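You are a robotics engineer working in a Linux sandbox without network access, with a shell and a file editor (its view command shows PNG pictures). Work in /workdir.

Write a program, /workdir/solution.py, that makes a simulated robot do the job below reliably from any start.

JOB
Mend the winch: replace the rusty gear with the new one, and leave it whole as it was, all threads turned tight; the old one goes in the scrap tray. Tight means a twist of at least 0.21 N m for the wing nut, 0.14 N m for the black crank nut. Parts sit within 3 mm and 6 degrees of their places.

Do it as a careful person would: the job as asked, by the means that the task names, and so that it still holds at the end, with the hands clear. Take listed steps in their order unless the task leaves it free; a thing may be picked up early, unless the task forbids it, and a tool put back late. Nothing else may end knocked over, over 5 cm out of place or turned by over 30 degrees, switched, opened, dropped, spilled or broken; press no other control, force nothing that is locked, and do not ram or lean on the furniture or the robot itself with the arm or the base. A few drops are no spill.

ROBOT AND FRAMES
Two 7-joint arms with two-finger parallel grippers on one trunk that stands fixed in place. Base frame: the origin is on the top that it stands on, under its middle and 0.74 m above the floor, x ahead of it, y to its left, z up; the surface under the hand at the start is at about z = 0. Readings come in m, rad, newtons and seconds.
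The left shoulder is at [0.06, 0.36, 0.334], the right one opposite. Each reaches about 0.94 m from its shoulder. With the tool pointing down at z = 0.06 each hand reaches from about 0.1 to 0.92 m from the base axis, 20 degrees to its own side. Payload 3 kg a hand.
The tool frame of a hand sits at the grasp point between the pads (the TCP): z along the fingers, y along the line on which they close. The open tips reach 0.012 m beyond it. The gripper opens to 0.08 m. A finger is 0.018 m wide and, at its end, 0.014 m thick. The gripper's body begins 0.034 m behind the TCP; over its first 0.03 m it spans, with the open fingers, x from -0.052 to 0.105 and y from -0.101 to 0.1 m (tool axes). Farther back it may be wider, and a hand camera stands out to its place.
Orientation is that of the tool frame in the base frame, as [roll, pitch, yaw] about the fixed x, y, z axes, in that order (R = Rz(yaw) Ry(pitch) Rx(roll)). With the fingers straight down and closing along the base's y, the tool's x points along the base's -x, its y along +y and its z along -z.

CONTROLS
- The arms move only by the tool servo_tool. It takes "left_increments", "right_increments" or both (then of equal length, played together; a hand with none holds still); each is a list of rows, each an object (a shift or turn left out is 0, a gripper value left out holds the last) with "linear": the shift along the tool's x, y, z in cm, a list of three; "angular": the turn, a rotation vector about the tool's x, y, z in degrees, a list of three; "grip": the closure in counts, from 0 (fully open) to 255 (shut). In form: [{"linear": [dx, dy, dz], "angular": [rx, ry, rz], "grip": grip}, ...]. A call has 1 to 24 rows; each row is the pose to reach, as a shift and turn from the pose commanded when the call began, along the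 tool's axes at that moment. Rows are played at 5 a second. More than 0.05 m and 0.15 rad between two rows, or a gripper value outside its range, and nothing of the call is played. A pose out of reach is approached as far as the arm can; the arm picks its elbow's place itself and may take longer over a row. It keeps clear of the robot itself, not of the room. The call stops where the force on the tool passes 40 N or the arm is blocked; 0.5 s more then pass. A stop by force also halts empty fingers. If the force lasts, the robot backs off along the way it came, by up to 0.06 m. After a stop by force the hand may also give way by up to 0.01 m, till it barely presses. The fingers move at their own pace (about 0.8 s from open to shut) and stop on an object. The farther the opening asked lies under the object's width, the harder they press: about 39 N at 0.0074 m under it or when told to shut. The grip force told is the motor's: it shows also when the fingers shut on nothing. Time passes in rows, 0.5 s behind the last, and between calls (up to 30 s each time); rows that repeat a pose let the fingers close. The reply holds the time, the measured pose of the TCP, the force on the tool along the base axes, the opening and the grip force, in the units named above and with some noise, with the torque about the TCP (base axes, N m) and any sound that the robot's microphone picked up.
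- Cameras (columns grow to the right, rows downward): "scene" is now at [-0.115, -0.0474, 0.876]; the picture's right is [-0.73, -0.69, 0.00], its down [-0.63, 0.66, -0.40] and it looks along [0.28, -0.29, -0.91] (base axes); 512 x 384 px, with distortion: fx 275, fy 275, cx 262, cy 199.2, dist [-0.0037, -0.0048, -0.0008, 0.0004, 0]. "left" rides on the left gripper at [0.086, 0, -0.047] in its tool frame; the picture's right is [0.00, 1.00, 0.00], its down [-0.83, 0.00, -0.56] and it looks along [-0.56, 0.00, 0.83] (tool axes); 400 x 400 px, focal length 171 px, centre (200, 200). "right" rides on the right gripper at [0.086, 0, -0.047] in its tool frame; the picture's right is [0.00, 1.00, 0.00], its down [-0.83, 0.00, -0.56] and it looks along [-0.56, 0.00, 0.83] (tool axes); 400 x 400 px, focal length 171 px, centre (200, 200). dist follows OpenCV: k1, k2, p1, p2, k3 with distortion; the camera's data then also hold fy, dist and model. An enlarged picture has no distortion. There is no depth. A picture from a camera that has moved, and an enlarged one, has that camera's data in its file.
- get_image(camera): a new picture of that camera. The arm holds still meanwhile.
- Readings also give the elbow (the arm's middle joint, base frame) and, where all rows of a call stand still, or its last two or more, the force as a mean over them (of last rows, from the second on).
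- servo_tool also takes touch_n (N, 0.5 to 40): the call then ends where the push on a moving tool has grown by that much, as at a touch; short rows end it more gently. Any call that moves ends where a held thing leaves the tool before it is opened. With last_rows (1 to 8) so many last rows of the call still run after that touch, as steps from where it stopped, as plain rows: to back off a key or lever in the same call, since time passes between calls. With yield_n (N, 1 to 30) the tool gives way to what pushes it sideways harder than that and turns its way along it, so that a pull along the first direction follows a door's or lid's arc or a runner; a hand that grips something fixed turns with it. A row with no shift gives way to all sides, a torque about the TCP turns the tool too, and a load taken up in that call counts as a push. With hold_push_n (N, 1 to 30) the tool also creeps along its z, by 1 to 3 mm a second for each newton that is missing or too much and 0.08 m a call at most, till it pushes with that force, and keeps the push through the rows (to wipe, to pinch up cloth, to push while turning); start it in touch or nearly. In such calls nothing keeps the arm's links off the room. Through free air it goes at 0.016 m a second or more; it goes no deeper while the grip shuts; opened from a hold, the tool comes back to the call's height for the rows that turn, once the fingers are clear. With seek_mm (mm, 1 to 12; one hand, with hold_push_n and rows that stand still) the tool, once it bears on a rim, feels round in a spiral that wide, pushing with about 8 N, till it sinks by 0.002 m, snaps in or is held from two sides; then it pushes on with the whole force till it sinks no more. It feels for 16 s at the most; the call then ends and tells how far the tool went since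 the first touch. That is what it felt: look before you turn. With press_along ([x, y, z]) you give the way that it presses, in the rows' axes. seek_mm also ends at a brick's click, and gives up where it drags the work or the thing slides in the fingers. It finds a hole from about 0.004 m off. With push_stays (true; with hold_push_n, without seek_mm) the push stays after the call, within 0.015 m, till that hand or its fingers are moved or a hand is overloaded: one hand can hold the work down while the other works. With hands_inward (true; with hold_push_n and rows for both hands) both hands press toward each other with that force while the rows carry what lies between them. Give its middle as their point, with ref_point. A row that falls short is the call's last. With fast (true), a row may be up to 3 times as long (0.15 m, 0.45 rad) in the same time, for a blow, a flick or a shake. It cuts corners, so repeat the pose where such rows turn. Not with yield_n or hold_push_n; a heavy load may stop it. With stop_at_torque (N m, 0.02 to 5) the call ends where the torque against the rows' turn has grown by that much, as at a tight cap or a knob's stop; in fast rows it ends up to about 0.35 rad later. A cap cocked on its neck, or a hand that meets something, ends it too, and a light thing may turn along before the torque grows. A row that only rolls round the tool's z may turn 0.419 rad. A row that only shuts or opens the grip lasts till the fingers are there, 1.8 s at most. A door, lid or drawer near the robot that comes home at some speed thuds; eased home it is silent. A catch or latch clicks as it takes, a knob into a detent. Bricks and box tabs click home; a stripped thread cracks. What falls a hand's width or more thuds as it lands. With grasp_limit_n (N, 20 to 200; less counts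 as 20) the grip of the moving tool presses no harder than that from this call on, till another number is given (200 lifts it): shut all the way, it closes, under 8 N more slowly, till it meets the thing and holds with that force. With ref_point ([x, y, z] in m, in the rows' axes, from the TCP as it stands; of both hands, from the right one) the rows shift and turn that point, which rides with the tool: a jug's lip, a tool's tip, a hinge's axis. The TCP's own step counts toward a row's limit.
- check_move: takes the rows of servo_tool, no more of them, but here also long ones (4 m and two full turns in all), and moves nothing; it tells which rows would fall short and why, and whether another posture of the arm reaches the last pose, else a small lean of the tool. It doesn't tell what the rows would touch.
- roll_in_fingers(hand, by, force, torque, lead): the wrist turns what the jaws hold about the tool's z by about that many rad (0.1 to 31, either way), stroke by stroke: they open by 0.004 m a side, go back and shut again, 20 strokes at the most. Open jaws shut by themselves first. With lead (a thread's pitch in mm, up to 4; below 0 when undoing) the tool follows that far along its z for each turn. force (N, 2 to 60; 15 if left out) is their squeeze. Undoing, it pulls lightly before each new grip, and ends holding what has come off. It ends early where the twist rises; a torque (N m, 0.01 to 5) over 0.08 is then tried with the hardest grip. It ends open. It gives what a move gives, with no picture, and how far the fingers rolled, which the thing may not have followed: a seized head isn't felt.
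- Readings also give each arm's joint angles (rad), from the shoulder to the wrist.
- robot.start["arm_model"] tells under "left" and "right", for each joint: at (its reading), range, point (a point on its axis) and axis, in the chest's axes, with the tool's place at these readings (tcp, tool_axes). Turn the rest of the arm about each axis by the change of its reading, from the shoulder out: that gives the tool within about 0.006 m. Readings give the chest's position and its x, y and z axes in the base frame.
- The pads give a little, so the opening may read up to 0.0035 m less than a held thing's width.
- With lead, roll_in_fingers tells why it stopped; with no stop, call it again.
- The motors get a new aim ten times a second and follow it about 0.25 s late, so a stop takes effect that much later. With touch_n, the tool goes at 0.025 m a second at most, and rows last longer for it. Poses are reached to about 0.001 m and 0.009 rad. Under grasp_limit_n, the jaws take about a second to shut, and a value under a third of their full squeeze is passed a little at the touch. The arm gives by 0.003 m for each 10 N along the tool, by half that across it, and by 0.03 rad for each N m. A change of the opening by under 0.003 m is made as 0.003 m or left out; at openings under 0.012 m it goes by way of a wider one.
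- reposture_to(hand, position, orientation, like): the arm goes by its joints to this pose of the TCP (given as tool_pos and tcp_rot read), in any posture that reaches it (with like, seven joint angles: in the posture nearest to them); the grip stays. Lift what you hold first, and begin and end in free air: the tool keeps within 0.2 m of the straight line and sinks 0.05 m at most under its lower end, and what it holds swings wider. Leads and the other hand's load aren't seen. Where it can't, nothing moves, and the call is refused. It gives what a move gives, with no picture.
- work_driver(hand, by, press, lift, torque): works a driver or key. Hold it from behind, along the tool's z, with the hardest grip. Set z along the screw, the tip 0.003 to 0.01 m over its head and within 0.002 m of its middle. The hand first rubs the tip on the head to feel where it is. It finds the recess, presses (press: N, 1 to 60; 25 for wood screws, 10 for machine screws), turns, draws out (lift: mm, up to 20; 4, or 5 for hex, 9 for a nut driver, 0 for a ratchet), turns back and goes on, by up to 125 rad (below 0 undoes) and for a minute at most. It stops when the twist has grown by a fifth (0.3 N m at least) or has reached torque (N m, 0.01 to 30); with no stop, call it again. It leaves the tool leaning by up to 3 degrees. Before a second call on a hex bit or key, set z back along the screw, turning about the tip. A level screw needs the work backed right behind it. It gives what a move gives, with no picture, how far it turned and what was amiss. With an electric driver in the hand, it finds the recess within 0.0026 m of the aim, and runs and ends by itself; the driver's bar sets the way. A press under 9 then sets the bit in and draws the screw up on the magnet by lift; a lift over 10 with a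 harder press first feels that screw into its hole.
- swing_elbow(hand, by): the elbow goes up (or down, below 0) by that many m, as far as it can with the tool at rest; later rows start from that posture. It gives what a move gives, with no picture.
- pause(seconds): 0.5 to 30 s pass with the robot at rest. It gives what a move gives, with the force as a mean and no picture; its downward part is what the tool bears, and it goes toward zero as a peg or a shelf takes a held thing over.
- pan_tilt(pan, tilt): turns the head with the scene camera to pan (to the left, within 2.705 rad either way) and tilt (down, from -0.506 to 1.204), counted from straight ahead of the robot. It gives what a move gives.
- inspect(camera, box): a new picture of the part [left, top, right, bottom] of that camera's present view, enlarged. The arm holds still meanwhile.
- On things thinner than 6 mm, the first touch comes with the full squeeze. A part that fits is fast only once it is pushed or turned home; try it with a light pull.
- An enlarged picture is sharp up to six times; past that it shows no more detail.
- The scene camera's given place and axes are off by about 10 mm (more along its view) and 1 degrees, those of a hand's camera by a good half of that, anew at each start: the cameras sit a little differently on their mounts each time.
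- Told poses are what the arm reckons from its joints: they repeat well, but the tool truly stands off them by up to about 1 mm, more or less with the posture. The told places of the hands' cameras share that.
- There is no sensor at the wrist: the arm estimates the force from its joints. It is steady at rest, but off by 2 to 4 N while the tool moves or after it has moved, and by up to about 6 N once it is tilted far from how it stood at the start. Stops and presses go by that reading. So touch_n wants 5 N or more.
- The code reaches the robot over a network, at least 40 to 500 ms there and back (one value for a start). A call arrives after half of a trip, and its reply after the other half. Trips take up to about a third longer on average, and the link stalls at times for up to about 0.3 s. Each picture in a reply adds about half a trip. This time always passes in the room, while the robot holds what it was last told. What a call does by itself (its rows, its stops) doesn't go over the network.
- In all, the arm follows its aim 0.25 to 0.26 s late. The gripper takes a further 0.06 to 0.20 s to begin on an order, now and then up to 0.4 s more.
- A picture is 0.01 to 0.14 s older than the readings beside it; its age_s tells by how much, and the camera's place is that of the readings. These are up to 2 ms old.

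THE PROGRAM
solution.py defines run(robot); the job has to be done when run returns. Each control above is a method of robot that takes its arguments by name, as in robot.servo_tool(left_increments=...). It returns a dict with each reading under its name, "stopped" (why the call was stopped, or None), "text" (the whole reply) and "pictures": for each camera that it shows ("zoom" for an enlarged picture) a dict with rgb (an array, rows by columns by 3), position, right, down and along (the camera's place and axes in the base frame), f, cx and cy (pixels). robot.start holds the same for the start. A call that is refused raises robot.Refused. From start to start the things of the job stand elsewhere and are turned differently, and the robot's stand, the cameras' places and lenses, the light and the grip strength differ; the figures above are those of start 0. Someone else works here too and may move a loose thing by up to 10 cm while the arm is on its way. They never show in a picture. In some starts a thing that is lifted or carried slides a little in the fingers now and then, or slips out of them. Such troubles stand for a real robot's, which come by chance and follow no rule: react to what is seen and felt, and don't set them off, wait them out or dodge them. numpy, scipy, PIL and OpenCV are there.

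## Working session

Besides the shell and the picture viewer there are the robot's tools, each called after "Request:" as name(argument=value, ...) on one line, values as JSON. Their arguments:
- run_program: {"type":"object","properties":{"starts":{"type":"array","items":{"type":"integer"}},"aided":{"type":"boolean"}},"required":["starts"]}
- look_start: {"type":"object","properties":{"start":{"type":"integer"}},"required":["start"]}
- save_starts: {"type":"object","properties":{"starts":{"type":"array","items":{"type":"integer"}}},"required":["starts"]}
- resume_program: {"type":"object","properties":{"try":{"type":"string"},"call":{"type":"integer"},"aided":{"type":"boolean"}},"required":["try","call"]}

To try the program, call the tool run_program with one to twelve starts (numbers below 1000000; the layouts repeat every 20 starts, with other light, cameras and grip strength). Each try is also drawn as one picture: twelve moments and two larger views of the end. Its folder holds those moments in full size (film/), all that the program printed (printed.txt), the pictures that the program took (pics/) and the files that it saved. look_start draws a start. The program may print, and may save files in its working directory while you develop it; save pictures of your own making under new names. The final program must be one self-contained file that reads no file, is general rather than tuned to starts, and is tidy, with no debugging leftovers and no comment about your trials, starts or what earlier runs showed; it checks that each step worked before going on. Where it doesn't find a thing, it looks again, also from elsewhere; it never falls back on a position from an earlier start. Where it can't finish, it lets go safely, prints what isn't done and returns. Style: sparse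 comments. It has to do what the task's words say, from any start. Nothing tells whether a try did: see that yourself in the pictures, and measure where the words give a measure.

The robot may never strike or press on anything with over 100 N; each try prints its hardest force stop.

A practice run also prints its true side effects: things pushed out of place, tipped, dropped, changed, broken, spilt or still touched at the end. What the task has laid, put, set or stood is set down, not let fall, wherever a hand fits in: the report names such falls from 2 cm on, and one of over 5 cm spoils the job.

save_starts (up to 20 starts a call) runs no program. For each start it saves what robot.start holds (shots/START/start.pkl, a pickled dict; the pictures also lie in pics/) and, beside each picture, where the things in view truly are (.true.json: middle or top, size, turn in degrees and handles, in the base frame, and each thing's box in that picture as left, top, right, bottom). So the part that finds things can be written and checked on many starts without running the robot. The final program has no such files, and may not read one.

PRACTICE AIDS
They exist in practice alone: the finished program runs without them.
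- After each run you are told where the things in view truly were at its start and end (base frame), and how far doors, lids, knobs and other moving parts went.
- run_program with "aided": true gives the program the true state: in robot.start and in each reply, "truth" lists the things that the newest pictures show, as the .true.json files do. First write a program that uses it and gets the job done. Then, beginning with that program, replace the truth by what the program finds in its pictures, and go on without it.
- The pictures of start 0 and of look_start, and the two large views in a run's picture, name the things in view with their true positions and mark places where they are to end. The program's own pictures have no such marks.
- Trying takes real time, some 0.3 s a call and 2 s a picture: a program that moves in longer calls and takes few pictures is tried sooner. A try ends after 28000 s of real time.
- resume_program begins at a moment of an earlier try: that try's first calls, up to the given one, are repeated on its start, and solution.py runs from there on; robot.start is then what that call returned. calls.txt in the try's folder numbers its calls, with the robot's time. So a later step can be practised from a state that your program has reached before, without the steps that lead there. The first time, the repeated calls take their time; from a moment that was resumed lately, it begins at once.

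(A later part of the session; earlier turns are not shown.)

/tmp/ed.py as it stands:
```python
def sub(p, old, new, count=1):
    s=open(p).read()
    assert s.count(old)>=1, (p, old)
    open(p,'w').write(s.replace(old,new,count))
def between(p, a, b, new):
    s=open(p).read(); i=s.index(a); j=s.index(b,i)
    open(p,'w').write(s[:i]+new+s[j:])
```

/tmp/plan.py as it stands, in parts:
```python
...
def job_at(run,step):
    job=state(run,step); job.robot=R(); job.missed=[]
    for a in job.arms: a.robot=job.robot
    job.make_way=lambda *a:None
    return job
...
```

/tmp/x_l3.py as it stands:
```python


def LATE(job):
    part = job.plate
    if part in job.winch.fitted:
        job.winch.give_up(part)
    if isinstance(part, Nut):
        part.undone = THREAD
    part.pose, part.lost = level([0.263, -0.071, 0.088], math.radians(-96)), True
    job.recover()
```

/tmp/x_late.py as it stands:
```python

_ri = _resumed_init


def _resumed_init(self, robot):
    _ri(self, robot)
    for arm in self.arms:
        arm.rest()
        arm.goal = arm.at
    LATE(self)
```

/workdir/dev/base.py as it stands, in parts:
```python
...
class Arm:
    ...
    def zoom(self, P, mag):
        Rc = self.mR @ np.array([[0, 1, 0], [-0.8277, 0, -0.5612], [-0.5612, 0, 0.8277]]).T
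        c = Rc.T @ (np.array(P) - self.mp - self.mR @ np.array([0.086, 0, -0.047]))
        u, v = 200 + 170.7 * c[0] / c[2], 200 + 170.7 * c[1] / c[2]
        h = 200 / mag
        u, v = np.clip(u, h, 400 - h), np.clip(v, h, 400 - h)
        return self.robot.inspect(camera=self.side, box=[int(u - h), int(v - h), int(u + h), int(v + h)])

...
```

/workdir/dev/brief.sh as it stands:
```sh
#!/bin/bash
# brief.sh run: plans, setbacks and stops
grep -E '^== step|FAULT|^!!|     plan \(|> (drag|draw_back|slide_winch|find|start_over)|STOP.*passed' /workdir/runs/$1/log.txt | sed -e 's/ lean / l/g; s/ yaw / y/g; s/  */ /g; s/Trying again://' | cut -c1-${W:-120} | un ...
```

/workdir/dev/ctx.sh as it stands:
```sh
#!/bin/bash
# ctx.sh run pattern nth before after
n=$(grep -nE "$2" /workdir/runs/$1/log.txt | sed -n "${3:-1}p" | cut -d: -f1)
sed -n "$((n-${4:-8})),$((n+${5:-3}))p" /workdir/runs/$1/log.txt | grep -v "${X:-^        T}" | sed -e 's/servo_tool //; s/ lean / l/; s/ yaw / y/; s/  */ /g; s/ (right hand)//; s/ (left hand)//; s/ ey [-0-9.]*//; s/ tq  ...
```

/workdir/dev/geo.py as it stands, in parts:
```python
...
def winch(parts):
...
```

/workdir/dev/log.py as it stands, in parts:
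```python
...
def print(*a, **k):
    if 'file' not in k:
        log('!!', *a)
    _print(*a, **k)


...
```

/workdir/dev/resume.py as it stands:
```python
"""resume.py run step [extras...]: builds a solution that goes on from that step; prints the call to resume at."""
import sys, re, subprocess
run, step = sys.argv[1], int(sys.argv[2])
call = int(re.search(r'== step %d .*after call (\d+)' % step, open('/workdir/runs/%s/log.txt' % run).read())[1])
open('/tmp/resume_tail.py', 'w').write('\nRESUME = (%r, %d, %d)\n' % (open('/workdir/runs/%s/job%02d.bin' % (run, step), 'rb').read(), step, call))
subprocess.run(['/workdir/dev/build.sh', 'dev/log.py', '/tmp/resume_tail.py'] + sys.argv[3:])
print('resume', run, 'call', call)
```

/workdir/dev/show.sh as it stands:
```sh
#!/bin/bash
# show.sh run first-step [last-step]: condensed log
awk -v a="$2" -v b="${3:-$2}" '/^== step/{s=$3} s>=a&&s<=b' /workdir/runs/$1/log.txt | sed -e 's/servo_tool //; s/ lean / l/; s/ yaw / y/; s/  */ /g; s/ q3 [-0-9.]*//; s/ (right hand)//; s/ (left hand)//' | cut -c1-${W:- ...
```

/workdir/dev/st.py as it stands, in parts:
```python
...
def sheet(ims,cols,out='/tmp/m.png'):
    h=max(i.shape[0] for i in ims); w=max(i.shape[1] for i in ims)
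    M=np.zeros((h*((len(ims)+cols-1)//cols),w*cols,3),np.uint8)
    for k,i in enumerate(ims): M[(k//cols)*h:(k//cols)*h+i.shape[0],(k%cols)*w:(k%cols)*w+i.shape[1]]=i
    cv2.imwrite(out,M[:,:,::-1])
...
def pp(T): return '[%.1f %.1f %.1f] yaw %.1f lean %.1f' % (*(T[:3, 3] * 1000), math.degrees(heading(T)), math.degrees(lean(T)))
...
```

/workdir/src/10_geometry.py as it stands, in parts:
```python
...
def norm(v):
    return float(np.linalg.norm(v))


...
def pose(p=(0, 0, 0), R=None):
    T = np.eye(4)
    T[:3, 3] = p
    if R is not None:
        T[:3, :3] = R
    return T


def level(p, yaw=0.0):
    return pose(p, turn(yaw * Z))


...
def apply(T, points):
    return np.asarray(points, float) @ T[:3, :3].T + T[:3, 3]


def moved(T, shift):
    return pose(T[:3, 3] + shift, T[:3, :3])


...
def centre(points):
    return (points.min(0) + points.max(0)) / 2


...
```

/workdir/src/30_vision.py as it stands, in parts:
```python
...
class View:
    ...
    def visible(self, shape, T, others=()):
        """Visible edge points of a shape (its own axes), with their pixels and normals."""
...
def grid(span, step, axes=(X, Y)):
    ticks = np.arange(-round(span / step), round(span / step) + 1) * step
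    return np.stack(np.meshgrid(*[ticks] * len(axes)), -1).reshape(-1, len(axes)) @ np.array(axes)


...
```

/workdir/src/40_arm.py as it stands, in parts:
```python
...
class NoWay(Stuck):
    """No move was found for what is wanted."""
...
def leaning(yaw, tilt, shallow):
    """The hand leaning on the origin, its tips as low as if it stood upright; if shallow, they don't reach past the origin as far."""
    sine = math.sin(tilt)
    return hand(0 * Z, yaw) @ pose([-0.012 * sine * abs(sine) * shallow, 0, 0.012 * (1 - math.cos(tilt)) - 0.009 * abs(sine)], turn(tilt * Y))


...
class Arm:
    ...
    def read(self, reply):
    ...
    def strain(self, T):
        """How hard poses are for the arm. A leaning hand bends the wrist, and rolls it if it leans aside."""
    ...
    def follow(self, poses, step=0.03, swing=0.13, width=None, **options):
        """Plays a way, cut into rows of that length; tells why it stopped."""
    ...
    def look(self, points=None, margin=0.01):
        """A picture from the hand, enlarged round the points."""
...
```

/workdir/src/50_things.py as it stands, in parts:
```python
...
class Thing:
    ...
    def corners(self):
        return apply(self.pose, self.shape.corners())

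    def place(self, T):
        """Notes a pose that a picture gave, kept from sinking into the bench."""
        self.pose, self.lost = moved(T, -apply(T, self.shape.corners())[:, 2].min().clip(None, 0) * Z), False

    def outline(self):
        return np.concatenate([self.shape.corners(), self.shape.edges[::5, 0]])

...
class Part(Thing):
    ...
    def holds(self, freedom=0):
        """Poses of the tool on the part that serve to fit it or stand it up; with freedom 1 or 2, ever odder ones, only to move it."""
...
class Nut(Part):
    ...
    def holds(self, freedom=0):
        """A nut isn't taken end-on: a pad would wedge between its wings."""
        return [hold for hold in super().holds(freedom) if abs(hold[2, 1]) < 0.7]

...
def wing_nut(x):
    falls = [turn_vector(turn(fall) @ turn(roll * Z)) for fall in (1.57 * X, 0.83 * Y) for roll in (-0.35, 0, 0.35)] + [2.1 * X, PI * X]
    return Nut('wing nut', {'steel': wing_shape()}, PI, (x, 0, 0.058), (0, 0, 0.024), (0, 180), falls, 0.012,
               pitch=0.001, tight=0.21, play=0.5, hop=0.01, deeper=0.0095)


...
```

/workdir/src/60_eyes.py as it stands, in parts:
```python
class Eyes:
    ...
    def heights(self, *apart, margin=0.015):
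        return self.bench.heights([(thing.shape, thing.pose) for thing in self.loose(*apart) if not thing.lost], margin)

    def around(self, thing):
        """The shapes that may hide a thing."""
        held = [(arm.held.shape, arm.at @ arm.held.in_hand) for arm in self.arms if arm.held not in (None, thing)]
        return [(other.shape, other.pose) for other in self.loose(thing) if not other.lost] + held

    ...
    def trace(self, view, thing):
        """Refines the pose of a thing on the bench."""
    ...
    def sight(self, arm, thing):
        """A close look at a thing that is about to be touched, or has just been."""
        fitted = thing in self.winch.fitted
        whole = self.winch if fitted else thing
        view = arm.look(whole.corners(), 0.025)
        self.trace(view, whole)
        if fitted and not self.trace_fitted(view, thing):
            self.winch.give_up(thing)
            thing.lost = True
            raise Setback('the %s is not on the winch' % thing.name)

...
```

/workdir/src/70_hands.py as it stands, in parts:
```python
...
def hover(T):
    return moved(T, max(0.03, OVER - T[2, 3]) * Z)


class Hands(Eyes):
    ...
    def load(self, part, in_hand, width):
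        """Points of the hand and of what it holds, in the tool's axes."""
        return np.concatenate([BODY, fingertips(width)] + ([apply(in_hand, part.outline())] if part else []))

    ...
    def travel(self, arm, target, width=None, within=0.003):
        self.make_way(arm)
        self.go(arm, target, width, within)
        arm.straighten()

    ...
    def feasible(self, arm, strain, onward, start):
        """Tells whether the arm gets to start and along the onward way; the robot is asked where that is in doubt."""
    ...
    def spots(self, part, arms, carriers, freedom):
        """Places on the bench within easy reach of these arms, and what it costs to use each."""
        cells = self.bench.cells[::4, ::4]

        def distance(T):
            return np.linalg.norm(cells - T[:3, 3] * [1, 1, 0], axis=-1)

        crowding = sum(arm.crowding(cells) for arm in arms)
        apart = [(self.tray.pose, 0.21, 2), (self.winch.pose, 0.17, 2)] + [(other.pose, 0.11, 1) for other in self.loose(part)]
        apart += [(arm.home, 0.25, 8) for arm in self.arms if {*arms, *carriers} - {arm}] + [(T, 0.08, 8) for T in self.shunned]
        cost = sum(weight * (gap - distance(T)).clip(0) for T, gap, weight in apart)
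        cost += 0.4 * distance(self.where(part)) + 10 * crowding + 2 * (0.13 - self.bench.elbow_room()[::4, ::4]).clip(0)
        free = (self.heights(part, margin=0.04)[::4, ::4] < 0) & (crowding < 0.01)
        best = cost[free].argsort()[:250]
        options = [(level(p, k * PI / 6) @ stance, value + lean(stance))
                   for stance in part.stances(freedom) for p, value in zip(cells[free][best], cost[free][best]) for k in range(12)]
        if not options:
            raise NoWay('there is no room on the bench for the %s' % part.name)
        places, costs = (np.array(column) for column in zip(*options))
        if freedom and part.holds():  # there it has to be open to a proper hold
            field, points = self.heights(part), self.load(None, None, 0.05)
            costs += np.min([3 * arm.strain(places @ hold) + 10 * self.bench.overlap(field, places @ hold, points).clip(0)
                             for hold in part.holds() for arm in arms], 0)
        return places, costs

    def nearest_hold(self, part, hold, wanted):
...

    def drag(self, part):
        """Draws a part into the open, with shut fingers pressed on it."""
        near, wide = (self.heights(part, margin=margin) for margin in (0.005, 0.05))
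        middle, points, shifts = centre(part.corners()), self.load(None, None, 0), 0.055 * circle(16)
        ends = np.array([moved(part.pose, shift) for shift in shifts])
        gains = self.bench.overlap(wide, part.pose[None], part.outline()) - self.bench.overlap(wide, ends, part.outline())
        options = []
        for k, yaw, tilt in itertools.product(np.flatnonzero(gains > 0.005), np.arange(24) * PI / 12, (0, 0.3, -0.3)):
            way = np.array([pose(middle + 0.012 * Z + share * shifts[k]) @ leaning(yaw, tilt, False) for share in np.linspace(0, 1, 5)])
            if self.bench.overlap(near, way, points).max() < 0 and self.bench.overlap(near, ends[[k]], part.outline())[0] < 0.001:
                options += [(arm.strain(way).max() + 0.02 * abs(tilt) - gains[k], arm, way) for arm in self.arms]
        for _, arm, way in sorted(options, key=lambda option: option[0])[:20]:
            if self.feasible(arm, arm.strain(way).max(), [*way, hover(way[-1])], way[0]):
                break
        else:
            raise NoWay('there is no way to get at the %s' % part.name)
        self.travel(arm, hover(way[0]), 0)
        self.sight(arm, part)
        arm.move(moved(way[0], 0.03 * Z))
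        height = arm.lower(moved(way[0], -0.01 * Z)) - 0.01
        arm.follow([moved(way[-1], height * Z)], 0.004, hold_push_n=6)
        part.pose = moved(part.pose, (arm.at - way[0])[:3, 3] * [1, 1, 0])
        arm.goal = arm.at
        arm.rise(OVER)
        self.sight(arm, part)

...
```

```bash
cd /workdir && dev/brief.sh 073_start273
```

```text
> find cover plate
== step 8 take_off cover plate after call 328
plan ('left', '[28.7 0.3 10.4] y-119.0 l170.5', '[409.1 -140.1 32.3] y17.7 l162.4')
!!  the fingers came down on something beside the cover plate
plan ('left', '[29.0 0.1 9.1] y-40.9 l179.5', '[409.2 -160.2 32.2] y24.9 l162.6')
#356 servo_tool left_=4 t862 [253.0 -99.4 48.8] y-107.6 l16.7 f[-0. 0. 2.] tq -0.02 w 71.0 q3 0.38 q7 -0.27 q2 0.52 ey 
!!  the left arm met something on its way
plan ('left', '[0.1 -0.4 -0.0] y-166.0 l163.0', '[409.3 -140.2 31.6] y28.3 l163.0')
!!  the cover plate met something before it stood
plan ('left', '[0.1 -0.4 -0.4] y-166.0 l163.4', '[310.2 159.2 31.7] y115.8 l162.9')
!!  the cover plate met something before it stood
plan ('left', '[0.1 -0.4 -0.4] y-166.0 l163.4', '[589.2 -239.8 31.7] y-4.2 l162.9')
== step 9 scrap after call 403
plan ('right', '[0.0 0.0 85.0] y-150.0 l0.0', '[267.8 -115.7 4.0] y-108.0 l0.0')
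!!  the scrap tray is not where it was
> find scrap tray
plan ('right', '[-0.4 -0.2 85.9] y-150.0 l0.1', '[370.0 -360.0 0.0] y-150.0 l0.0')
!! Stopped: the scrap tray is lost. Not done: scrap the rusty gear.
!! steps 9
```

```bash
cd /workdir && X=NOTHING W=125 dev/ctx.sh 072_start271 'not where it was' 2 12 0 | grep -v 'T ' | tail -9; W=110 dev/show.sh 073_start273 0 8 | grep -E 'match n1074|second|> (guesses|second)' | awk '/match/{ if ($NF ~ /s\)$/ && $(NF-1)+0>0.45) print; next} {print}' | head -24; cat > /tmp/a.py <<'E'
exec(open('/workdir/dev/st.py').read())
def pics(r): return sorted(glob.glob('/workdir/runs/%s/pics/*zoom.png'%r),key=lambda f:int(os.path.basename(f).split('_')[0]))
a=pics('072_start271'); b=pics('073_start273'); c=pics('071_start265')
sheet([cv2.resize(cv2.imread(f)[:,:,::-1],(300,300)) for f in a[1:2]+a[5:8]+b[1:7]+c[-2:]],4)
E
python3 /tmp/a.py
```

```text
 #907 right=3 t1951 [365.0 96.2 150.5] y-0.3 l26.0 f[-2. 2. -1.] w 42.7 q3 0.04 q2 0.40
 #909 inspect camer=right box=[168, 187, 234, 253]
 match n132 [363.7 96.1 0.0] y-0.0 l0.0 q 0.55 (0.1s)
 #910 right=1 t1954 [365.8 96.2 151.5] y-0.0 l26.0 f[-1. 2. -1.] w 42.7 q3 0.04 q2 0.41
 #911 right=4 t1956 [365.5 96.5 43.5] y-0.1 l26.1 f[-1. 3. 2.] w 42.7 q3 0.07 q2 0.62
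 #913 inspect camer=right box=[145, 203, 258, 316]
 match n132 [355.7 88.1 0.0] y-0.0 l0.0 q 0.00 (0.0s)
 match n132 [339.7 72.1 0.0] y-0.0 l0.0 q 0.00 (0.0s)
!! Trying again: the black nut is not where it was
 > guesses right cover plate 0.1200
 match n1074 [255.3 -66.7 0.0] y86.8 l0.0 q 0.48 (0.7s)
 match n1074 [255.1 -67.1 22.8] y-92.5 l12.7 q 0.53 (0.7s)
 match n1074 [254.7 -68.0 27.6] y84.9 l174.2 q 0.53 (0.7s)
 match n1074 [254.9 -68.0 26.7] y108.1 l166.7 q 0.53 (0.7s)
 match n1074 [256.5 -72.8 42.6] y92.9 l166.5 q 0.49 (0.7s)
 match n1074 [255.0 -60.3 26.8] y-75.6 l164.9 q 0.50 (0.7s)
 match n1074 [257.6 -69.9 42.6] y-101.0 l169.1 q 0.51 (0.7s)
 match n1074 [255.2 -66.8 0.0] y-93.2 l0.0 q 0.49 (0.7s)
 match n1074 [254.2 -67.5 22.9] y-91.7 l10.7 q 0.51 (0.7s)
 match n1074 [255.4 -71.4 38.8] y-93.5 l12.7 q 0.55 (0.7s)
 match n1074 [255.2 -66.4 11.6] y63.4 l178.2 q 0.49 (0.7s)
 match n1074 [254.7 -68.0 26.7] y100.6 l167.2 q 0.55 (0.7s)
 match n1074 [255.3 -70.9 42.6] y78.3 l167.9 q 0.56 (0.7s)
 match n1074 [255.3 -69.5 42.6] y-99.1 l164.5 q 0.50 (0.8s)
 > second_look right cover plate 
 match n1074 [255.6 -70.3 36.3] y51.7 l162.7 q 0.80 (2.0s)
 second 0.73 [255.6 -70.3 36.3] y51.7 l162.7
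 > second_look right cover plate 
 match n1074 [255.6 -70.3 36.4] y47.7 l162.4 q 0.81 (1.9s)
 second 0.73 [255.6 -70.3 36.4] y47.7 l162.4
 match n1074 [255.1 -69.3 36.4] y54.8 l162.5 q 0.74 (0.4s)
 match n1074 [255.1 -71.0 36.2] y54.9 l162.6 q 0.76 (0.3s)
 match n1074 [253.8 -73.8 36.3] y58.3 l163.0 q 0.86 (0.4s)
```

View /tmp/m.png

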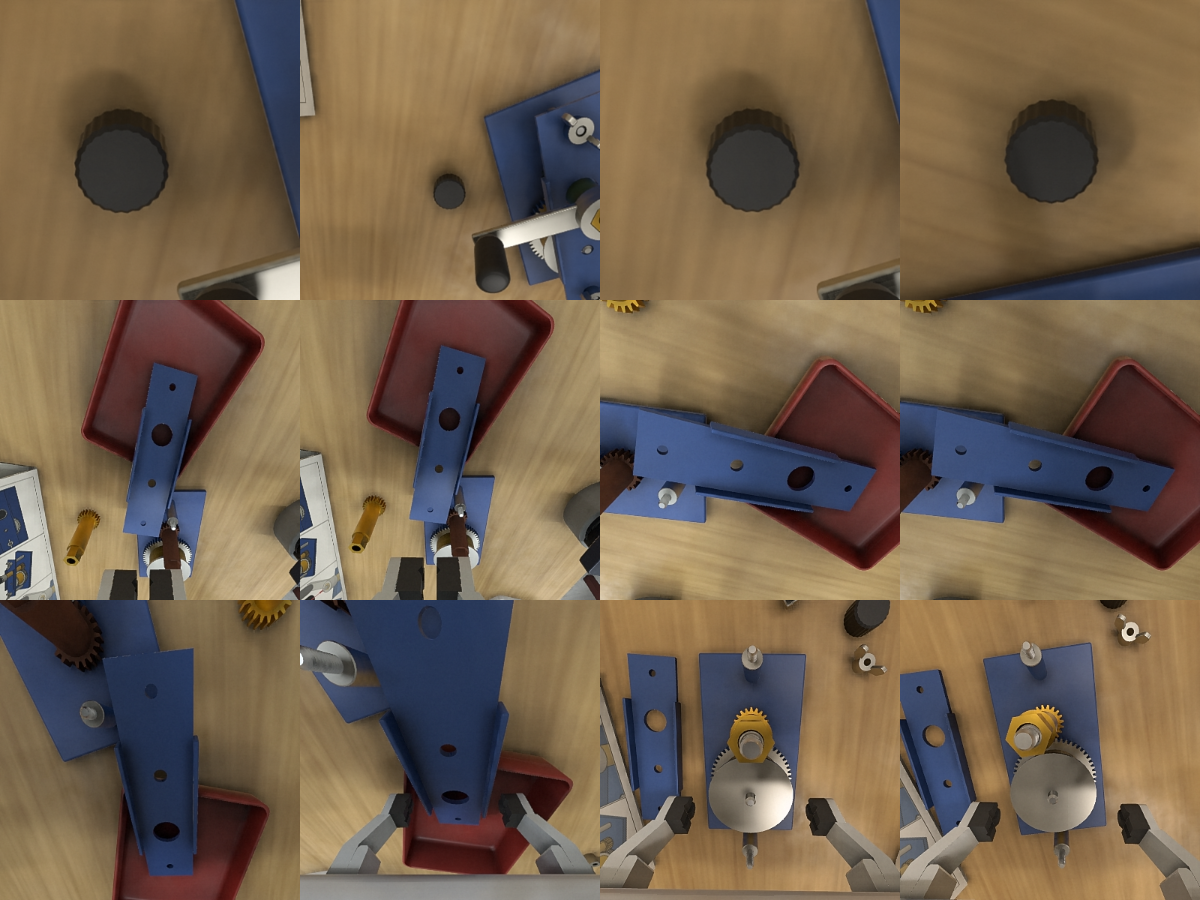

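```bash
cd /workdir && sed -n '/^def support/,/^def /p' src/30_vision.py | head -16; cat > /tmp/e.py <<'E'
exec(open('/tmp/ed.py').read())
p='src/50_things.py'
sub(p,"""(0, 180),
                [0.25 * Y, -0.25 * Y, PI * X, (PI - 0.25) * Y, (0.25 - PI) * Y], lever=STUD,""","""(0, 180),
                [0.25 * Y, -0.25 * Y, 0.5 * X, -0.5 * X], lever=STUD,""")
p='src/60_eyes.py'
sub(p,"""        view = arm.look(whole.corners(), 0.025)
        self.trace(view, whole)
""","""        view = arm.look(whole.corners(), 0.025)
        unhidden, every = (len(view.visible(whole.shape, whole.pose, others)[0]) for others in (self.around(whole), ()))
        if unhidden >= 0.4 * every:
            self.trace(view, whole)
""")
p='src/70_hands.py'
sub(p,"""        if freedom and part.holds():  # there it has to be open to a proper hold
            field, points = self.heights(part), self.load(None, None, 0.05)
            costs += np.min([3 * arm.strain(places @ hold) + 10 * self.bench.overlap(field, places @ hold, points).clip(0)
                             for hold in part.holds() for arm in arms], 0)
        return places, costs
""","""        return places, costs + (self.hindrance(part, places, arms) if freedom else 0)

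    def hindrance(self, part, places, arms):
        \"\"\"How hard it would be for one of the arms to take a proper hold of the part at each place.\"\"\"
        field, points = self.heights(part), self.load(None, None, 0.05)
        return np.min([3 * arm.strain(places @ hold) + 10 * self.bench.overlap(field, places @ hold, points).clip(0)
                       for hold in part.holds() or part.holds(1) or part.holds(2) for arm in arms], 0)
""")
between(p,"    def drag(self, part):","        self.travel(arm, hover(way[0]), 0)",'''    def plan_drag(self, part):
        """An arm and its way to draw a part into the open with shut fingers."""
        overlap, field, points = self.bench.overlap, self.heights(part, margin=0.005), self.load(None, None, 0)
        middle, shifts = centre(part.corners()), grid(0.3, 0.02)
        slides = np.array([[pose(share * shift) for share in np.linspace(0, 1, 10)] for shift in shifts])
        costs = self.hindrance(part, slides[:, -1] @ part.pose, self.arms) + 0.3 * np.linalg.norm(shifts, axis=1)
        core, options = middle + 0.6 * (apply(part.pose, part.outline()[::4]) - middle), []
        clear = [k for k in costs.argsort() if costs[k] < costs[len(costs) // 2] - 0.03 and overlap(field, slides[k], core).max() < 0]
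        for k, yaw, tilt in itertools.product(clear[:60], np.arange(24) * PI / 12, (0, 0.3, -0.3)):
            way = slides[k] @ pose(middle + 0.012 * Z) @ leaning(yaw, tilt, False)
            if overlap(field, way, points).max() < 0:
                options += [(costs[k] + 3 * arm.strain(way).max() + 0.1 * abs(tilt), arm, way) for arm in self.arms]
        for _, arm, way in sorted(options, key=lambda option: option[0])[:20]:
            if self.feasible(arm, arm.strain(way).max(), [*way, hover(way[-1])], way[0]):
                return arm, way
        raise NoWay('there is no way to get at the %s' % part.name)

    def drag(self, part):
        arm, way = self.plan_drag(part)
''')
sub(p,"arm.follow([moved(way[-1], height * Z)], 0.004, hold_push_n=6)","arm.follow([moved(way[-1], height * Z)], 0.008, hold_push_n=6)")
E
python3 /tmp/e.py; cat >> /tmp/plan.py <<'E'
  job=job_at('070_start265',11); job.plate.pose=level([.419,.196,0],math.radians(-96))
  for w in (level([.312,.209,0],math.radians(-95)),level([.298,.21,0],math.radians(-96))):
    job.winch.pose=w
    try: a,w=job.plan_drag(job.plate); print(a.side,pp(w[0]@FLIP),pp(w[-1]@FLIP))
    except Stuck as e: print(e)
E
python3 /tmp/plan.py
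```

```text
def support(views, shape, T, others=()):
    """The share of the shape's edges that the pictures show in place, each direction counting alike."""
    rows = [edge_rows(view, shape, T, 1.5, others) for view in views]
    miss, trust, slopes, _ = (np.concatenate(column) for column in zip(*rows))
    ways = unit(slopes[:, :2])
    weights = 1 / (((ways @ ways.T) ** 8).sum(1) + 10)
    return weights @ (trust * np.exp(-(miss / 1.2) ** 2)) / max(weights.sum(), 1.5)


def fit(views, shape, T, spread, others=(), prior=None, axes=np.eye(3), mount=None, reaches=(5, 3, 2, 1.5, 1.5)):
070_start268 [315.4 -208.0 0.0] yaw -95.0 lean 0.0 [252.6 -175.4 7.4] yaw 21.8 lean 88.8
   there is no way to get at the wing nut 0.3
   slide left [-40.0 0.0 68.0] yaw 0.0 lean 11.5 [340.4 -220.5 0.0] yaw -95.0 lean 0.0 1.2
070_start271 [255.2 83.4 0.0] yaw -58.0 lean 0.0 [362.0 96.0 0.0] yaw 0.0 lean 0.0
   there is no way to get at the black nut 0.8
   slide left [83.0 0.0 59.0] yaw 0.0 lean 34.4 [230.2 70.9 0.0] yaw -81.0 lean 0.0 1.2
070_start265 [336.6 196.2 0.0] yaw -94.9 lean 0.0 [419.0 196.0 0.0] yaw -96.0 lean 0.0
   there is no way to get at the cover plate 0.3
   slide right [-25.0 0.0 52.0] yaw 180.0 lean 22.9 [311.6 208.7 0.0] yaw -94.9 lean 0.0 0.7
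063_start252 [238.1 14.3 -0.0] yaw -75.7 lean 0.0 [319.0 36.0 0.0] yaw -76.0 lean 0.0
   drag right [319.0 36.0 135.0] yaw 0.0 lean 180.0  0.7
   slide right [-25.0 0.0 52.0] yaw 180.0 lean 22.9 [200.6 14.3 0.0] yaw -75.7 lean 0.0 0.6
there is no way to get at the cover plate
right [419.0 196.0 17.8] yaw 15.0 lean 0.0 [379.0 -84.0 17.8] yaw 15.0 lean 0.0
```

```bash
cd /workdir && ls && wc -l src/*.py && cat dev/build.sh dev/late.sh && ls /tmp/*.py
```

```text
__pycache__
dev
pics
runs
shots
solution.py
src
start0
  181 src/10_geometry.py
   82 src/20_shapes.py
  248 src/30_vision.py
   78 src/35_colour.py
  264 src/40_arm.py
  221 src/50_things.py
  173 src/60_eyes.py
  302 src/70_hands.py
  419 src/80_job.py
 1968 total
#!/bin/bash
# build.sh [extra files...]: src layers plus extras -> solution.py
cd /workdir; cat src/*.py "$@" > solution.py; python3 -m py_compile solution.py && wc -l solution.py
#!/bin/bash
# late.sh run step attr x y z yaw [extras]: resume build in which that part has just been lost there
cat > /tmp/x_l3.py <<F


def LATE(job):
    part = job.$3
    if part in job.winch.fitted:
        job.winch.give_up(part)
    if isinstance(part, Nut):
        part.undone = THREAD
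    part.pose, part.lost = level([$4, $5, $6], math.radians($7)), True
    job.recover()
F
python3 /workdir/dev/resume.py $1 $2 /tmp/x_late.py /tmp/x_l3.py "${@:8}"
/tmp/a.py
/tmp/b.py
/tmp/cur.py
/tmp/e.py
/tmp/ed.py
/tmp/f.py
/tmp/f1.py
/tmp/f2.py
/tmp/f3.py
/tmp/f4.py
/tmp/f5.py
/tmp/f6.py
/tmp/f7.py
/tmp/g.py
/tmp/h.py
/tmp/k1.py
/tmp/o.py
/tmp/plan.py
/tmp/resume_tail.py
/tmp/slips.py
/tmp/t.py
/tmp/t1.py
/tmp/t2.py
/tmp/t3.py
/tmp/t4.py
/tmp/t5.py
/tmp/t6.py
/tmp/t7.py
/tmp/t8.py
/tmp/tests.py
/tmp/tw.py
/tmp/v1.py
/tmp/v2.py
/tmp/v3.py
/tmp/v4.py
/tmp/x_crank.py
/tmp/x_holds.py
/tmp/x_knob.py
/tmp/x_l1.py
/tmp/x_l2.py
/tmp/x_l3.py
/tmp/x_late.py
/tmp/x_p2.py
/tmp/x_probe.py
/tmp/x_stop.py
```

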